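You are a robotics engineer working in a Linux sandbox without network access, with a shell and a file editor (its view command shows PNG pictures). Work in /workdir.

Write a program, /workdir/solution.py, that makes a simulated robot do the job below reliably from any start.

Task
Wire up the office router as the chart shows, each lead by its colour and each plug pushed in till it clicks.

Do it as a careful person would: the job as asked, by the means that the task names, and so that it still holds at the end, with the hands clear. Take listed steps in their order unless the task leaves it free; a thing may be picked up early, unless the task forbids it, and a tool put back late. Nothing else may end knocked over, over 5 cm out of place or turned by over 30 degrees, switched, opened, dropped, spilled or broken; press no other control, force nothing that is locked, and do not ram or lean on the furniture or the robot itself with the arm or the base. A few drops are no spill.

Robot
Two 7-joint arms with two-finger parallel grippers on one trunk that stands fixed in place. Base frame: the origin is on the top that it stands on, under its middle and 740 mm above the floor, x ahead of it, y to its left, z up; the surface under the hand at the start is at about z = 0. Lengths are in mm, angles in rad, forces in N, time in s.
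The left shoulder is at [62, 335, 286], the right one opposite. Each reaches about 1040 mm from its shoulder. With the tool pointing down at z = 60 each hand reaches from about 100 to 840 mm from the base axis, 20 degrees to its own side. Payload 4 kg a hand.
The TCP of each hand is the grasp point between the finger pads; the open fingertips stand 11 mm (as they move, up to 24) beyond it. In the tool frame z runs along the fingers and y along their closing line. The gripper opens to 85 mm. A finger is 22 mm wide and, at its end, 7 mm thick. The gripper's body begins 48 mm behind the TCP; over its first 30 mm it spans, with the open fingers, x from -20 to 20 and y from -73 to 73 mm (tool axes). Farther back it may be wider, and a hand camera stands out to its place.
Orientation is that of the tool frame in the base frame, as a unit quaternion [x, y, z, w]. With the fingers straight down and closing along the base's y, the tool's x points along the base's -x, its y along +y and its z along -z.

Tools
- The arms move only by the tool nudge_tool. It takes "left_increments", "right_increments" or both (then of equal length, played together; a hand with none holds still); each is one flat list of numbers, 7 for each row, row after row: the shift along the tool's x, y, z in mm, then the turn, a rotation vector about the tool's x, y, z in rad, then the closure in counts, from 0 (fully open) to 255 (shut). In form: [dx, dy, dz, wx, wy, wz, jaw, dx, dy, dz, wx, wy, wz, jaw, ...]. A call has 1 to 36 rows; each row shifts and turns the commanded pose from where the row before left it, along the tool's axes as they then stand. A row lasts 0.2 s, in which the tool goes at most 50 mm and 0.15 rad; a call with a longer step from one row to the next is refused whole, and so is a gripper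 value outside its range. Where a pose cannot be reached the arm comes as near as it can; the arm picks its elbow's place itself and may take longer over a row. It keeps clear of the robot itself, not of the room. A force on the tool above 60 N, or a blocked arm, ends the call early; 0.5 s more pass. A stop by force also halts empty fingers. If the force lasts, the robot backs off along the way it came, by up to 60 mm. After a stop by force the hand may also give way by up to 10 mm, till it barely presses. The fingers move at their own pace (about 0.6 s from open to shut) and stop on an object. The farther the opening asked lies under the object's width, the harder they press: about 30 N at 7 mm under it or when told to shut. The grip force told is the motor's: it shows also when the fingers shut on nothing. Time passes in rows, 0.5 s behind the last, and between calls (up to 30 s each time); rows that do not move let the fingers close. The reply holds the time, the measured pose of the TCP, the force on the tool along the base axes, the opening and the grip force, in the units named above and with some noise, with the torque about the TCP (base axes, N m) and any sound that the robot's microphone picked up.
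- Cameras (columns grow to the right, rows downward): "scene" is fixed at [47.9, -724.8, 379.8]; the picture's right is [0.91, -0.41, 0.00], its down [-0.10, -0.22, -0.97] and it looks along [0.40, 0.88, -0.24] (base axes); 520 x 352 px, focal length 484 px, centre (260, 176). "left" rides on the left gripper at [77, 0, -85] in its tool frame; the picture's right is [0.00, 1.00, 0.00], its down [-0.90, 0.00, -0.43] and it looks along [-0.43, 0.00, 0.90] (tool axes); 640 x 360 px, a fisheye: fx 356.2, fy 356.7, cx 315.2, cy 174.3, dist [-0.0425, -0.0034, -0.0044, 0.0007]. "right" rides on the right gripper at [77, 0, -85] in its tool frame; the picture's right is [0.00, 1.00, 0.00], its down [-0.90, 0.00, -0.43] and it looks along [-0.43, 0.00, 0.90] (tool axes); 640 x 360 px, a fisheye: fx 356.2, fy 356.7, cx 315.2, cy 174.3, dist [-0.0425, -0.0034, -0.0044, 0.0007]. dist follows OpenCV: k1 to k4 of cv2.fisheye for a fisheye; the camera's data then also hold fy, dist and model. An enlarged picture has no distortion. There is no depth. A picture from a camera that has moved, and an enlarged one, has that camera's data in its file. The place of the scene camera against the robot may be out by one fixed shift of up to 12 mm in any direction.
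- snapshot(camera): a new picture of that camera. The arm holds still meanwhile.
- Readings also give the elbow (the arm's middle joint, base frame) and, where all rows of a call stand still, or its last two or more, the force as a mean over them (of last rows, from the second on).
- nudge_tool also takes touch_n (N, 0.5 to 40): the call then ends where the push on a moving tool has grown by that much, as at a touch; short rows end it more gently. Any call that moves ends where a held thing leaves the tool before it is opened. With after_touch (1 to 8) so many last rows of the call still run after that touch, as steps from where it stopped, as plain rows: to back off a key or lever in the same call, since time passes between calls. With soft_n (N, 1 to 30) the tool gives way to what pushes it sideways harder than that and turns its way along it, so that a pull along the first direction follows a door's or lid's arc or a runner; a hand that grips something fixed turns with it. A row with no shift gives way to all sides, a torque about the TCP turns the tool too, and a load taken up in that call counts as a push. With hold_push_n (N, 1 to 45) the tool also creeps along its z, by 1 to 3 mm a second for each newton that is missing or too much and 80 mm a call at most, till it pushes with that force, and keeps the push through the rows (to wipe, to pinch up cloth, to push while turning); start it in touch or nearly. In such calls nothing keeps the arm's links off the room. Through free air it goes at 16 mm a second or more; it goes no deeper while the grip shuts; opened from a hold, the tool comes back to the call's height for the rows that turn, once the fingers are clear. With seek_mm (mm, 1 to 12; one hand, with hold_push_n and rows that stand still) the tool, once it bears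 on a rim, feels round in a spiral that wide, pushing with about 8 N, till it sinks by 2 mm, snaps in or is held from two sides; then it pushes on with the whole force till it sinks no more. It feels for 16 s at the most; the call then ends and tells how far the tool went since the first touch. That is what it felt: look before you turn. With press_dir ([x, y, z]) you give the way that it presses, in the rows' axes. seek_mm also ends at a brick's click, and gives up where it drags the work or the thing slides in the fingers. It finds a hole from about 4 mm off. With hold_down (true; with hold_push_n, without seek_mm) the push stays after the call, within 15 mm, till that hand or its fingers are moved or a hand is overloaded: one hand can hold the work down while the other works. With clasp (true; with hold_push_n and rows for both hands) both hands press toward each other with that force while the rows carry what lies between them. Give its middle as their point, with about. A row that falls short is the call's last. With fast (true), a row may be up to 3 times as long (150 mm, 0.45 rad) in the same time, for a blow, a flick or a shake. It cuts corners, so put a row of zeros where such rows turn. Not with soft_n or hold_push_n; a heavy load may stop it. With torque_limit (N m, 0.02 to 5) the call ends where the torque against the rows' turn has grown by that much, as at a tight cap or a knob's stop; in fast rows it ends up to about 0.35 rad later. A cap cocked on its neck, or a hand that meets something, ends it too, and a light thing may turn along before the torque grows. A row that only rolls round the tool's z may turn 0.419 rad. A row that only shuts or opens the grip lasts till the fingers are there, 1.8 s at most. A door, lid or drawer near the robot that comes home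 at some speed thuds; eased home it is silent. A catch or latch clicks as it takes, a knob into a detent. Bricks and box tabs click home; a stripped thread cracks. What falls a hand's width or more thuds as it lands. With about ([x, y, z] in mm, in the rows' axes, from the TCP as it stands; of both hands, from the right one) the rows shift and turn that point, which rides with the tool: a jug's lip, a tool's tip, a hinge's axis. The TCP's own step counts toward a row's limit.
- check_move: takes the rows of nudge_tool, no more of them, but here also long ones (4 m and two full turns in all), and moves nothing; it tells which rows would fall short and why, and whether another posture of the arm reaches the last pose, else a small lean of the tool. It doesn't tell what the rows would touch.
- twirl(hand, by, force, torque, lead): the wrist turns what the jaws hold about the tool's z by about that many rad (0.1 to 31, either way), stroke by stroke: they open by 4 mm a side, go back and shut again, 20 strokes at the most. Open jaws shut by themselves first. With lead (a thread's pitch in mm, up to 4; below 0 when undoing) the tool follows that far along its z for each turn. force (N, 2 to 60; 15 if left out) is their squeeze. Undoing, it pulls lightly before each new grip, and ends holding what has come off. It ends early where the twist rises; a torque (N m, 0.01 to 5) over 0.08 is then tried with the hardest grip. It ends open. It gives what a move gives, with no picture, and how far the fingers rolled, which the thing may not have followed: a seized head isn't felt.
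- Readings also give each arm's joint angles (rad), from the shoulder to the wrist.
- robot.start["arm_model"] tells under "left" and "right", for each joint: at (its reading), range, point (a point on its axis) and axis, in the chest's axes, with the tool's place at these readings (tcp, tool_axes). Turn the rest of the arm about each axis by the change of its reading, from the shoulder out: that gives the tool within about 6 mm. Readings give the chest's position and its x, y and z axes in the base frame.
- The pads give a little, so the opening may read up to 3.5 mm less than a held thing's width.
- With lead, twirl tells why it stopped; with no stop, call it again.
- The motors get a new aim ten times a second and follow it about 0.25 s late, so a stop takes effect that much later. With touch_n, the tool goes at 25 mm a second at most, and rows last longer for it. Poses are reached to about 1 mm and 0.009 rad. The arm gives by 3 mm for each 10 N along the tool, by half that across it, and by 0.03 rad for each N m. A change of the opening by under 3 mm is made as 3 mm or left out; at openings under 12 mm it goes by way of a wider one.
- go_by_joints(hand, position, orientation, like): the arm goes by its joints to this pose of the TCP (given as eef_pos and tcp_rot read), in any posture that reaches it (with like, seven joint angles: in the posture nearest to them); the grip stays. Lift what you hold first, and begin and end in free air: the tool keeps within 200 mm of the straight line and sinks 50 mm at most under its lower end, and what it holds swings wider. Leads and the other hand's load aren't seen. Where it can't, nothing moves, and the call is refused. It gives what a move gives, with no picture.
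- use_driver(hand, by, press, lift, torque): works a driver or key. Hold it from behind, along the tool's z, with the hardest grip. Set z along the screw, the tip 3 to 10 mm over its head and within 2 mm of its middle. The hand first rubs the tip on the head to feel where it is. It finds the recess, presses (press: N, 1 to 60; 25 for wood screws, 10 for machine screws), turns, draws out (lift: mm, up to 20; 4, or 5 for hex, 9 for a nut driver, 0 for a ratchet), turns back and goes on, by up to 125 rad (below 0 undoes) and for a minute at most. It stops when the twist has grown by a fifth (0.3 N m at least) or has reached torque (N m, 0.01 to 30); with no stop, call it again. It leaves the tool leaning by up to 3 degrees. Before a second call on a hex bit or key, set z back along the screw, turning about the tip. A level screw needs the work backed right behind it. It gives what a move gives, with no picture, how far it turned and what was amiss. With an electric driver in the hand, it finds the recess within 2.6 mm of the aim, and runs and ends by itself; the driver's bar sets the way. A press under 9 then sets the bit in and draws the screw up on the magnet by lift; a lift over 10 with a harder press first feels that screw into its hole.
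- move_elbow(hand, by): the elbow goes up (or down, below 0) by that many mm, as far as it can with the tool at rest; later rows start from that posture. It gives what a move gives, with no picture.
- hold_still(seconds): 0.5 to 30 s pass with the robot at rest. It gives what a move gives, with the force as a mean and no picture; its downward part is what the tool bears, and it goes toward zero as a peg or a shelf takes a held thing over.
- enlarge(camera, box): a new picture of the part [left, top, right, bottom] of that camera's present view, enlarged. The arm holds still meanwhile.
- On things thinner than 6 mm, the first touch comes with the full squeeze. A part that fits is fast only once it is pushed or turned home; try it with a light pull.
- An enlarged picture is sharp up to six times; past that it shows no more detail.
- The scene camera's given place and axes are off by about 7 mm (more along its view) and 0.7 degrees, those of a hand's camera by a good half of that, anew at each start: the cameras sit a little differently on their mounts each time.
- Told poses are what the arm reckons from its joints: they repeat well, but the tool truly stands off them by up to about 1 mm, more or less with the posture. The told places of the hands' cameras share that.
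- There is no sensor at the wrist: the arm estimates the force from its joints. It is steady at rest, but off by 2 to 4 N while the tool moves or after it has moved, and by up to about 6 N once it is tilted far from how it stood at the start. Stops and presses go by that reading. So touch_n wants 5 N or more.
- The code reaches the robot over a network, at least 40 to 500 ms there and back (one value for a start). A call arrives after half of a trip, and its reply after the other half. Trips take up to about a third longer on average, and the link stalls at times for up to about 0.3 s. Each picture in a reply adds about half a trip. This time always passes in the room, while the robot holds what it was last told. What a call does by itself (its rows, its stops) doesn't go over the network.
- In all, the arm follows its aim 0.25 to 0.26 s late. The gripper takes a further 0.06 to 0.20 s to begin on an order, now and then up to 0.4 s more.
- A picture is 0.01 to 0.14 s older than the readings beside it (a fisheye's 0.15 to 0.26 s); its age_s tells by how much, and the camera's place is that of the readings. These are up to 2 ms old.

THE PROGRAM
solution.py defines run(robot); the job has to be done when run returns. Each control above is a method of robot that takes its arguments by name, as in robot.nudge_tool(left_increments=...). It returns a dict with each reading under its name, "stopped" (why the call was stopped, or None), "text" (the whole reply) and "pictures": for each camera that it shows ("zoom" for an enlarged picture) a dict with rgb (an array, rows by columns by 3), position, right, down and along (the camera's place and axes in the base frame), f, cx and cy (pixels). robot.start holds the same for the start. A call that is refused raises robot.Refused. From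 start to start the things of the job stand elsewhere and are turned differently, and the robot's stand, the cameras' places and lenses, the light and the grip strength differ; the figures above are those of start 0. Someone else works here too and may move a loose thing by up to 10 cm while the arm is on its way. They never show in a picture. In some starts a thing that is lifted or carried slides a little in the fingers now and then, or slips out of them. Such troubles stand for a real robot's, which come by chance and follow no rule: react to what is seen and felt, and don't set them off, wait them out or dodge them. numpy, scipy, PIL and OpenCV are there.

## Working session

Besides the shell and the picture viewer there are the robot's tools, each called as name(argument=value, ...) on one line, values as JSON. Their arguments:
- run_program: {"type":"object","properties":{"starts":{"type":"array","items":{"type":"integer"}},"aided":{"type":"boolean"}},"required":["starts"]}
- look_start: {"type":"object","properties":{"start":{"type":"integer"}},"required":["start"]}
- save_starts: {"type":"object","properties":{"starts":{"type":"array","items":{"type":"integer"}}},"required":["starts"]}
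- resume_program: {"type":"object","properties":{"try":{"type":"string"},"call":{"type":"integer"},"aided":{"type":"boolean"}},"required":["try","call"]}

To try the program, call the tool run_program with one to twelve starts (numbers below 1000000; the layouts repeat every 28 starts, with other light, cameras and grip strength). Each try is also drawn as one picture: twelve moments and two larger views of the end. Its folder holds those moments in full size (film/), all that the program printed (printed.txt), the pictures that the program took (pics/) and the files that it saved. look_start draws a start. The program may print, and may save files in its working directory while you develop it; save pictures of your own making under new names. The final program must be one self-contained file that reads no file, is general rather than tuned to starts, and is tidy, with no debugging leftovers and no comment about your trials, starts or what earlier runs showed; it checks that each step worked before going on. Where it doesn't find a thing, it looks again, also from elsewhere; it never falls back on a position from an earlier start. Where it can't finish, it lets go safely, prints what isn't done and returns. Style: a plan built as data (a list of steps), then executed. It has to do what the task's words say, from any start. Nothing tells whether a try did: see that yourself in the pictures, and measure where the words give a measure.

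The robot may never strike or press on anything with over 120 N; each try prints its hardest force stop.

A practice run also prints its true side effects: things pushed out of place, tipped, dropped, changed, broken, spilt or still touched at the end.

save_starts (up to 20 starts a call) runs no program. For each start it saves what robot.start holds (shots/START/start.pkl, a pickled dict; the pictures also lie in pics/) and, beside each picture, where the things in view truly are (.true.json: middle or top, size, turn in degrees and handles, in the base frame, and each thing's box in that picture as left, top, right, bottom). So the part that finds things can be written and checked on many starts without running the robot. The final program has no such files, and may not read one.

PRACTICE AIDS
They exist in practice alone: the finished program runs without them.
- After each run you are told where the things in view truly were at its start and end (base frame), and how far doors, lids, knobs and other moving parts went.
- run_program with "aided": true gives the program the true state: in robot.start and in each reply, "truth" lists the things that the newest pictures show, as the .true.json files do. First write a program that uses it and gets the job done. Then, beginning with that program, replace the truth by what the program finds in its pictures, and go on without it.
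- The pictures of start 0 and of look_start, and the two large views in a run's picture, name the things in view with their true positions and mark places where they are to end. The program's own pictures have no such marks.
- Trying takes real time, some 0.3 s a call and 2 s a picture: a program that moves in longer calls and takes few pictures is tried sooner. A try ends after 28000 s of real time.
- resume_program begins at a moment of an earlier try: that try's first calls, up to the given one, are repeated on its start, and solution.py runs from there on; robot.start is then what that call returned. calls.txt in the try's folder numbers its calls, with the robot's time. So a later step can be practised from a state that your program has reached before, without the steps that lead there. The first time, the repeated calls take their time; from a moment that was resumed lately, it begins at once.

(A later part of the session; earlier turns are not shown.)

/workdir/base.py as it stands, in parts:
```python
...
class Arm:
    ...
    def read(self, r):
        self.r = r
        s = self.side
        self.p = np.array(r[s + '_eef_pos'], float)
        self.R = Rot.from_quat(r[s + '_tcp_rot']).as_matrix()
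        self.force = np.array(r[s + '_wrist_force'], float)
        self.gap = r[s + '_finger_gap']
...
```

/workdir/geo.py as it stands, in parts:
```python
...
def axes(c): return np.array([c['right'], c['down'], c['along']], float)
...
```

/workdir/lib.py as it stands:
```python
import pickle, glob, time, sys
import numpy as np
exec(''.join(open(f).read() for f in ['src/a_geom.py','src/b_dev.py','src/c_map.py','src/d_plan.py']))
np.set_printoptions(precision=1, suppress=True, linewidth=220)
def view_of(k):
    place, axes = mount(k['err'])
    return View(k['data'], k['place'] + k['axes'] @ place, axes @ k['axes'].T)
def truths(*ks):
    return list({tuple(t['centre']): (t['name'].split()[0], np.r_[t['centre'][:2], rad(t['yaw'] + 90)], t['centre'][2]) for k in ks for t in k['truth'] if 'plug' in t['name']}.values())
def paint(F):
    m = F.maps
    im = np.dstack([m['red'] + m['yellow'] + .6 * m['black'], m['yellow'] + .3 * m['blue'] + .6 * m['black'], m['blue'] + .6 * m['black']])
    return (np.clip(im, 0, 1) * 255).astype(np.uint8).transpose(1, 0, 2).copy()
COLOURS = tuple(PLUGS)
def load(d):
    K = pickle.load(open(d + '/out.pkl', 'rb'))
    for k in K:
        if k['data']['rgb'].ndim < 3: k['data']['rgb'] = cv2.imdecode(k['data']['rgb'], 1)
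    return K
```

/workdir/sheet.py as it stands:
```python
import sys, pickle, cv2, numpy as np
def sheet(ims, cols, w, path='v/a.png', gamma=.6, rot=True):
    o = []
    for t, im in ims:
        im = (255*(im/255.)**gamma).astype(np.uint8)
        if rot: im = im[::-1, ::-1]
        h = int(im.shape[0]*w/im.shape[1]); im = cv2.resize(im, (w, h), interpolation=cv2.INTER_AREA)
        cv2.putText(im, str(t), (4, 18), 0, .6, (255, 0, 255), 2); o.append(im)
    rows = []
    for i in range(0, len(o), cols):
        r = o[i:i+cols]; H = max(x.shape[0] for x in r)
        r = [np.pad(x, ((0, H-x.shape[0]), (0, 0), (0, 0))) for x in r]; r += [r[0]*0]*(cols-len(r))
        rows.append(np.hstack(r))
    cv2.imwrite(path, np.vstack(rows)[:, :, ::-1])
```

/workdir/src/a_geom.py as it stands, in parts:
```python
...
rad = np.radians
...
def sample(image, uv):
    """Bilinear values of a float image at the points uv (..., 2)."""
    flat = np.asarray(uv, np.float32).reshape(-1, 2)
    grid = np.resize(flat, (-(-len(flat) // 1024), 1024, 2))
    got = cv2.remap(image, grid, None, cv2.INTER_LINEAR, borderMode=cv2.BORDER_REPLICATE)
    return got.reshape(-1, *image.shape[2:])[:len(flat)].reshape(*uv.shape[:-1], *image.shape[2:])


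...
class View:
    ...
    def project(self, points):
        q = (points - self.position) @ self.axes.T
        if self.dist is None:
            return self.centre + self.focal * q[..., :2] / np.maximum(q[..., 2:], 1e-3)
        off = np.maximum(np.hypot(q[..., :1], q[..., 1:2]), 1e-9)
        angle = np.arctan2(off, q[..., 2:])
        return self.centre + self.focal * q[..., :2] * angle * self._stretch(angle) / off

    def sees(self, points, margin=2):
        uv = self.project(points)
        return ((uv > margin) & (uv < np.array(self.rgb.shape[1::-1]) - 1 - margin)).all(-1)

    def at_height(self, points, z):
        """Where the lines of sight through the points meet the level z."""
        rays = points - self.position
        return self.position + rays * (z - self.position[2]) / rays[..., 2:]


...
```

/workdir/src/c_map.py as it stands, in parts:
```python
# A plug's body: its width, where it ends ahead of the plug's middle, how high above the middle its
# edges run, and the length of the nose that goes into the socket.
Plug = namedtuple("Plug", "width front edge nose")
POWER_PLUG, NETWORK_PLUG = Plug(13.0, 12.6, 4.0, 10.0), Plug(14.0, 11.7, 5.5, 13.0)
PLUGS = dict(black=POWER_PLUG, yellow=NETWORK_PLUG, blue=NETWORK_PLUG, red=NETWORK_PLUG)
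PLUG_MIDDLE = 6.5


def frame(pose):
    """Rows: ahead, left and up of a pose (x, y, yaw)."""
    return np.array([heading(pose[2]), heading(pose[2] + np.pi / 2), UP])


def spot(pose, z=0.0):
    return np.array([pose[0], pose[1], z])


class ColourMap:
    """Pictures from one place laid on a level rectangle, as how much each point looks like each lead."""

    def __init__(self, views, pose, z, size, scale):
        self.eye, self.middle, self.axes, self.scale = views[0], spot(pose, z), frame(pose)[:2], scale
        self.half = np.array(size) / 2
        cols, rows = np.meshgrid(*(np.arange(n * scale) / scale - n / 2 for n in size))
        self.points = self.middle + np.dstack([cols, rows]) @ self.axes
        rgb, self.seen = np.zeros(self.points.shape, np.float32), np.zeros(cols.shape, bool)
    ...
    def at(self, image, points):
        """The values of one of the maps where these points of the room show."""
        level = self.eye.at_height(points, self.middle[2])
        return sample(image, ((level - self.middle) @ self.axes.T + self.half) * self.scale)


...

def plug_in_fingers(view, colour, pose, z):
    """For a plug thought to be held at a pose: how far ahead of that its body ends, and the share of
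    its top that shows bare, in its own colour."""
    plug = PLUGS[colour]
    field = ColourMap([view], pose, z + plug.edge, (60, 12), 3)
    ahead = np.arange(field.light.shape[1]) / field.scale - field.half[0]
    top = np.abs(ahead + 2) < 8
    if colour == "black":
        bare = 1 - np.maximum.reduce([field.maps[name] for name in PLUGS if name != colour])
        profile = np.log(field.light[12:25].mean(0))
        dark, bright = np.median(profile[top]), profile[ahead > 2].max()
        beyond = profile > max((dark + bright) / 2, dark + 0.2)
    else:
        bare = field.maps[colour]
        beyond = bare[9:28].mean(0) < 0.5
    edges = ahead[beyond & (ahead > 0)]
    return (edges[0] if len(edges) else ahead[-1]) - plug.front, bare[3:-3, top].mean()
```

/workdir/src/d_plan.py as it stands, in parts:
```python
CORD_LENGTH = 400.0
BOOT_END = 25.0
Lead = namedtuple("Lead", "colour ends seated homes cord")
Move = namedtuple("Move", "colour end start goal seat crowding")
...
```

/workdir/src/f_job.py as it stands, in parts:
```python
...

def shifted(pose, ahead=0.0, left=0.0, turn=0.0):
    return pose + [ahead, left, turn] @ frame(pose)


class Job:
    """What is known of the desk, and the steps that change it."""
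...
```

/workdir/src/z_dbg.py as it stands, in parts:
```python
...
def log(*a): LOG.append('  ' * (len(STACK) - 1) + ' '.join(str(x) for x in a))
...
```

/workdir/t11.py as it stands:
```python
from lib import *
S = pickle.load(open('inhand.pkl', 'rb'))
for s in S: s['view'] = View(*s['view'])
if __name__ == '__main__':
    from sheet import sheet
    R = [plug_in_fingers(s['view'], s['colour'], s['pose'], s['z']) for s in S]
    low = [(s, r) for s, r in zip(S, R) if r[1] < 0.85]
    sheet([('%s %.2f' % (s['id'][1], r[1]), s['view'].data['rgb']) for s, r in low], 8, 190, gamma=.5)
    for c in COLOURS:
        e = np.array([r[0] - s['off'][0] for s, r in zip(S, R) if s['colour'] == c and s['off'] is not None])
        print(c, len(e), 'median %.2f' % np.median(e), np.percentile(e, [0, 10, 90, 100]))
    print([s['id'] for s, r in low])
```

View /workdir/v/a.png

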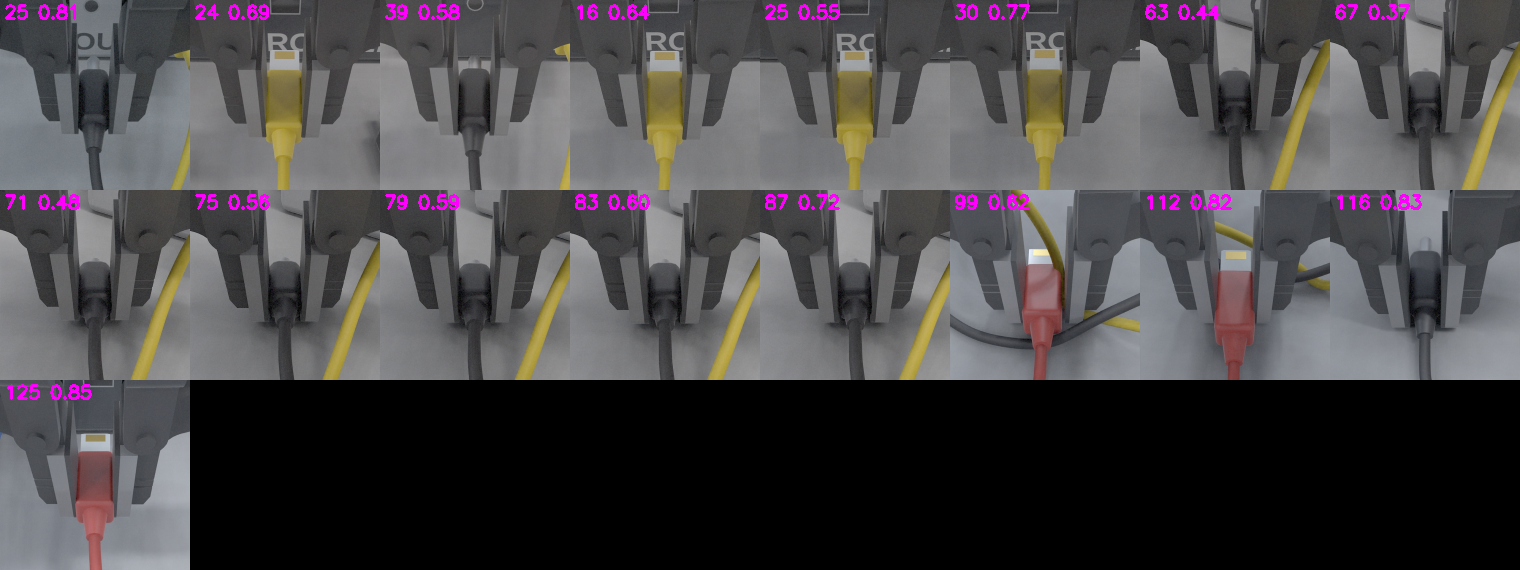

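```bash
cd /workdir && python3 - <<'EOF'
s = open('src/c_map.py').read()
i = s.index('def plug_in_fingers')
s = s[:i] + '''def trace_cord(field, colour, pose, length=180, step=3.0):
    """Follow a cord back from its plug, across the gaps where others lie on it: poses that face the plug."""
    turns = rad(np.arange(-12, 13, 3))
    paths, scores = shifted(pose, -BOOT_END)[None, None], np.zeros(1)
    for _ in range(int(length / step)):
        yaw = paths[:, -1, 2:] + turns
        x, y = paths[:, -1, :1] - step * np.cos(yaw), paths[:, -1, 1:2] - step * np.sin(yaw)
        seen = field.at(field.maps[colour], np.dstack([x, y, np.full(x.shape, 3.0)]))
        totals, tips = (scores[:, None] + seen - 12 * turns ** 2).ravel(), np.dstack([x, y, yaw]).reshape(-1, 3)
        rank = np.argsort(-totals)
        rank = rank[np.sort(np.unique(np.round(tips[rank] * [1, 1, 12]), axis=0, return_index=True)[1])][:60]
        paths, scores = np.concatenate([paths[rank // len(turns)], tips[rank, None]], 1), totals[rank]
    return paths[0]


def plug_in_fingers(view, colour, pose, z):
    """For a plug thought to be held at a pose: how far ahead of that it sits, and the share of its top
    that shows bare, in its own colour."""
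    plug = PLUGS[colour]
    field = ColourMap([view], pose, z + plug.edge, (60, 12), 3)
    ahead = np.arange(field.light.shape[1]) / field.scale - field.half[0]
    if colour == "black":
        bare = np.maximum.reduce(list(field.tints.values())) * field.light < 0.3
        body = -np.log(field.light[12:25].mean(0))
    else:
        bare = field.tints[colour] > 0.08
        body = field.tints[colour][9:28].mean(0)
    fall = np.convolve(body, [-1, -1, -1, 0, 1, 1, 1], "same") * (np.abs(ahead - plug.shows) < 8)
    return ahead[np.argmax(fall > 0.7 * fall.max())] - plug.shows, bare[1:-1, np.abs(ahead + 2) < 9].mean()
'''
s = s.replace('''edges run, and the length of the nose that goes into the socket.
Plug = namedtuple("Plug", "width front edge nose")
POWER_PLUG, NETWORK_PLUG = Plug(13.0, 12.6, 4.0, 10.0), Plug(14.0, 11.7, 5.5, 13.0)''', '''edges run, where its end shows from behind, and the length of the nose that goes into the socket.
Plug = namedtuple("Plug", "width front edge shows nose")
POWER_PLUG, NETWORK_PLUG = Plug(13.0, 12.6, 4.0, 13.5, 10.0), Plug(14.0, 11.7, 5.5, 11.0, 13.0)''')
s = s.replace('''PLUG_MIDDLE = 6.5
''', '''PLUG_MIDDLE = 6.5
BOOT_END = 25.0
''')
s = s.replace('''class ColourMap:''', '''def shifted(pose, ahead=0.0, left=0.0, turn=0.0):
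    return pose + [ahead, left, turn] @ frame(pose)


class ColourMap:''')
open('src/c_map.py', 'w').write(s)
s = open('src/d_plan.py').read().replace('BOOT_END = 25.0\n', '')
open('src/d_plan.py', 'w').write(s)
EOF
cat > t12.py <<'EOF'
from t11 import *
R = [plug_in_fingers(s['view'], s['colour'], s['pose'], s['z']) for s in S]
for c in COLOURS:
    e = np.array([r[0] - s['off'][0] for s, r in zip(S, R) if s['colour'] == c and s['off'] is not None])
    print(c, len(e), 'median %.2f' % np.median(e), np.percentile(e, [0, 10, 90, 100]))
print([(s['id'], s['colour'], round(float(r[1]), 2)) for s, r in zip(S, R) if r[1] < 0.97])
# change between the two looks of one carry
d = [(S[i]['id'], S[i]['colour'], round(R[i + 1][0] - R[i][0], 1)) for i in range(len(S) - 1) if S[i + 1]['id'][1] == S[i]['id'][1] + 1 and abs(R[i + 1][0] - R[i][0]) > 0.9]
print(d)
EOF
python3 t12.py
cat > t13.py <<'EOF'
from lib import *
from sheet import sheet
ims = []
for d, idx in (('012_start5', (12, 21, 45, 55)), ('012_start8', (12, 36, 50, 64, 104)), ('012_start14', (12, 30, 38))):
    K = load('runs/' + d)
    for i in idx:
        while not (K[i]['tag'] == 'survey' and K[i + 1]['tag'] == 'survey'): i += 1
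        views = [view_of(K[i]), view_of(K[i + 1])]
        F = ColourMap(views, (294, -10, 0), 10, (330, 880), 1)
        im = np.zeros(F.points.shape, np.float32)
        for v in views:
            s = v.sees(F.points); im[s] = sample(v.rgb, v.project(F.points))[s]
        im = im.transpose(1, 0, 2).copy(); t = time.time()
        for c, pose, z in truths(K[i], K[i + 1]):
            if z < 20:
                for p in trace_cord(F, c, pose)[::3]:
                    u = (F.eye.at_height(spot(p, 3), 10) - F.middle)[:2] + F.half
                    cv2.circle(im, (int(u[1] + .5), int(u[0] + .5)), 1, (255, 255, 255), -1)
        ims.append((i, im[:, 60:-60]))
print(time.time() - t)
sheet(ims, 3, 520)
EOF
python3 t13.py
```

```text
black 53 median 0.23 [-2.7 -1.1  1.7  6.8]
yellow 44 median -0.03 [-5.9 -1.2  1.9  2.9]
blue 34 median -0.10 [-2.1 -0.6  1.3  6.4]
red 43 median 0.11 [-1.8 -0.9  1.5  2.2]
[(('012_start8', 112), 'red', 0.92)]
[(('011_start0', 19), 'black', np.float64(-5.3)), (('011_start0', 43), 'blue', np.float64(5.7)), (('012_start1', 56), 'yellow', np.float64(-5.0))]
0.24753737449645996
```

View /workdir/v/a.png

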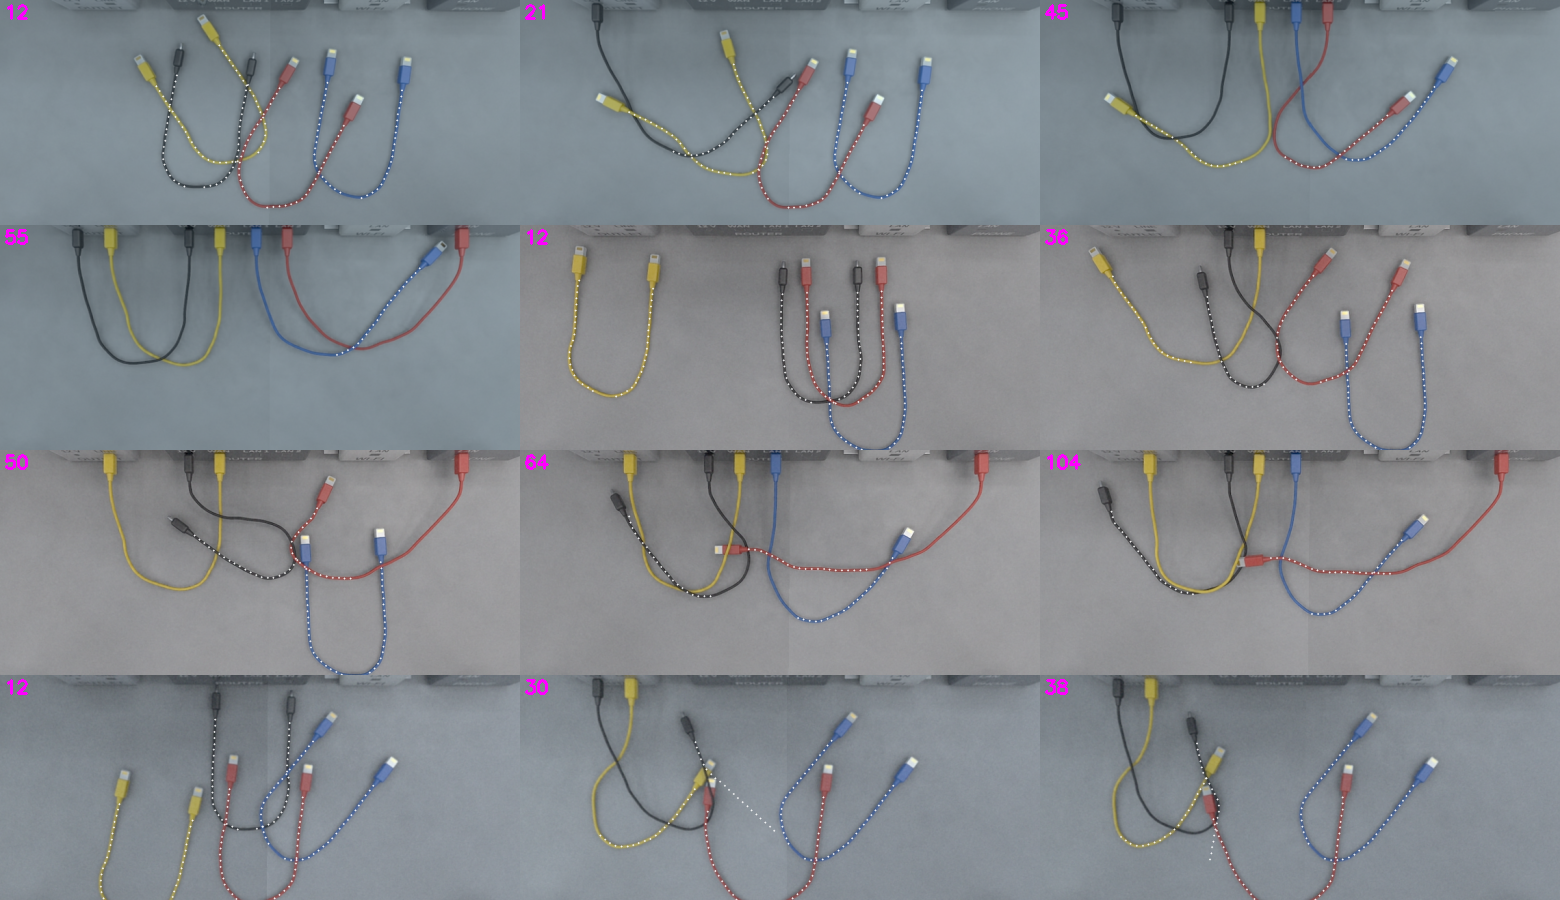

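```bash
cd /workdir && python3 - <<'EOF'
s = open('src/c_map.py').read()
i = s.index('def plug_in_fingers')
s = s[:i] + '''def plug_in_fingers(view, colour, pose, z):
    """For a plug thought to be held at a pose: how far ahead of that it sits, and how much of the room
    between the fingers shows something else."""
    plug = PLUGS[colour]
    field = ColourMap([view], pose, z + plug.edge, (60, 18), 3)
    ahead, left = np.moveaxis((field.points - field.middle) @ field.axes.T, 2, 0)
    other = np.any([(tint > 0.25) & (tint * field.light > 0.3) for name, tint in field.tints.items() if name != colour], 0)
    if colour == "black":
        body = -np.log(field.light)
    else:
        body = np.clip(field.tints[colour], 0, None)
        other |= (body < 0.08) & (np.abs(left) < 5) & (np.abs(ahead + 2) < 7)
    other = other[np.abs(ahead + 2) < 9].mean()
    ahead, body = ahead[0] - plug.shows, body[np.abs(left[:, 0]) < 4].mean(0)
    fall = np.convolve(body, [-1, -1, -1, 0, 1, 1, 1], "same") * (np.abs(ahead) < 8)
    return ahead[np.argmax(fall > 0.55 * fall.max())], other
'''
s = s.replace('Plug(13.0, 12.6, 4.0, 13.5, 10.0), Plug(14.0, 11.7, 5.5, 11.0, 13.0)', 'Plug(13.0, 12.6, 4.0, 13.2, 10.0), Plug(14.0, 11.7, 5.5, 10.9, 13.0)')
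open('src/c_map.py', 'w').write(s)
EOF
sed -i 's/if r\[1\] < 0.97/if r[1] > 0.004/' t12.py; python3 t12.py; for c in black 'yellow\|blue\|red'; do grep -h -B1 ">inspect \[[a-z]*, \($c\)" runs/01[12]_*/log.txt | grep -o ' g [0-9.]*' | sort | uniq -c | tr '\n' ';'; echo; done
```

```text
black 53 median 0.20 [-2.4 -1.   1.6  2.7]
yellow 44 median -0.04 [-5.8 -1.4  1.9  2.7]
blue 34 median -0.33 [-2.3 -1.   0.9  1.6]
red 43 median -0.12 [-1.7 -1.2  1.3  2. ]
[(('012_start2', 24), 'yellow', 0.01), (('012_start5', 20), 'yellow', 0.02), (('012_start8', 16), 'yellow', 0.02), (('012_start8', 25), 'yellow', 0.01)]
[(('012_start1', 56), 'yellow', np.float64(-5.0))]
     14  g 12.7;      6  g 12.8;      5  g 12.9;     19  g 13.2;      9  g 13.3;
     57  g 13.9;     45  g 14.0;     18  g 14.1;      1  g 14.9;
```

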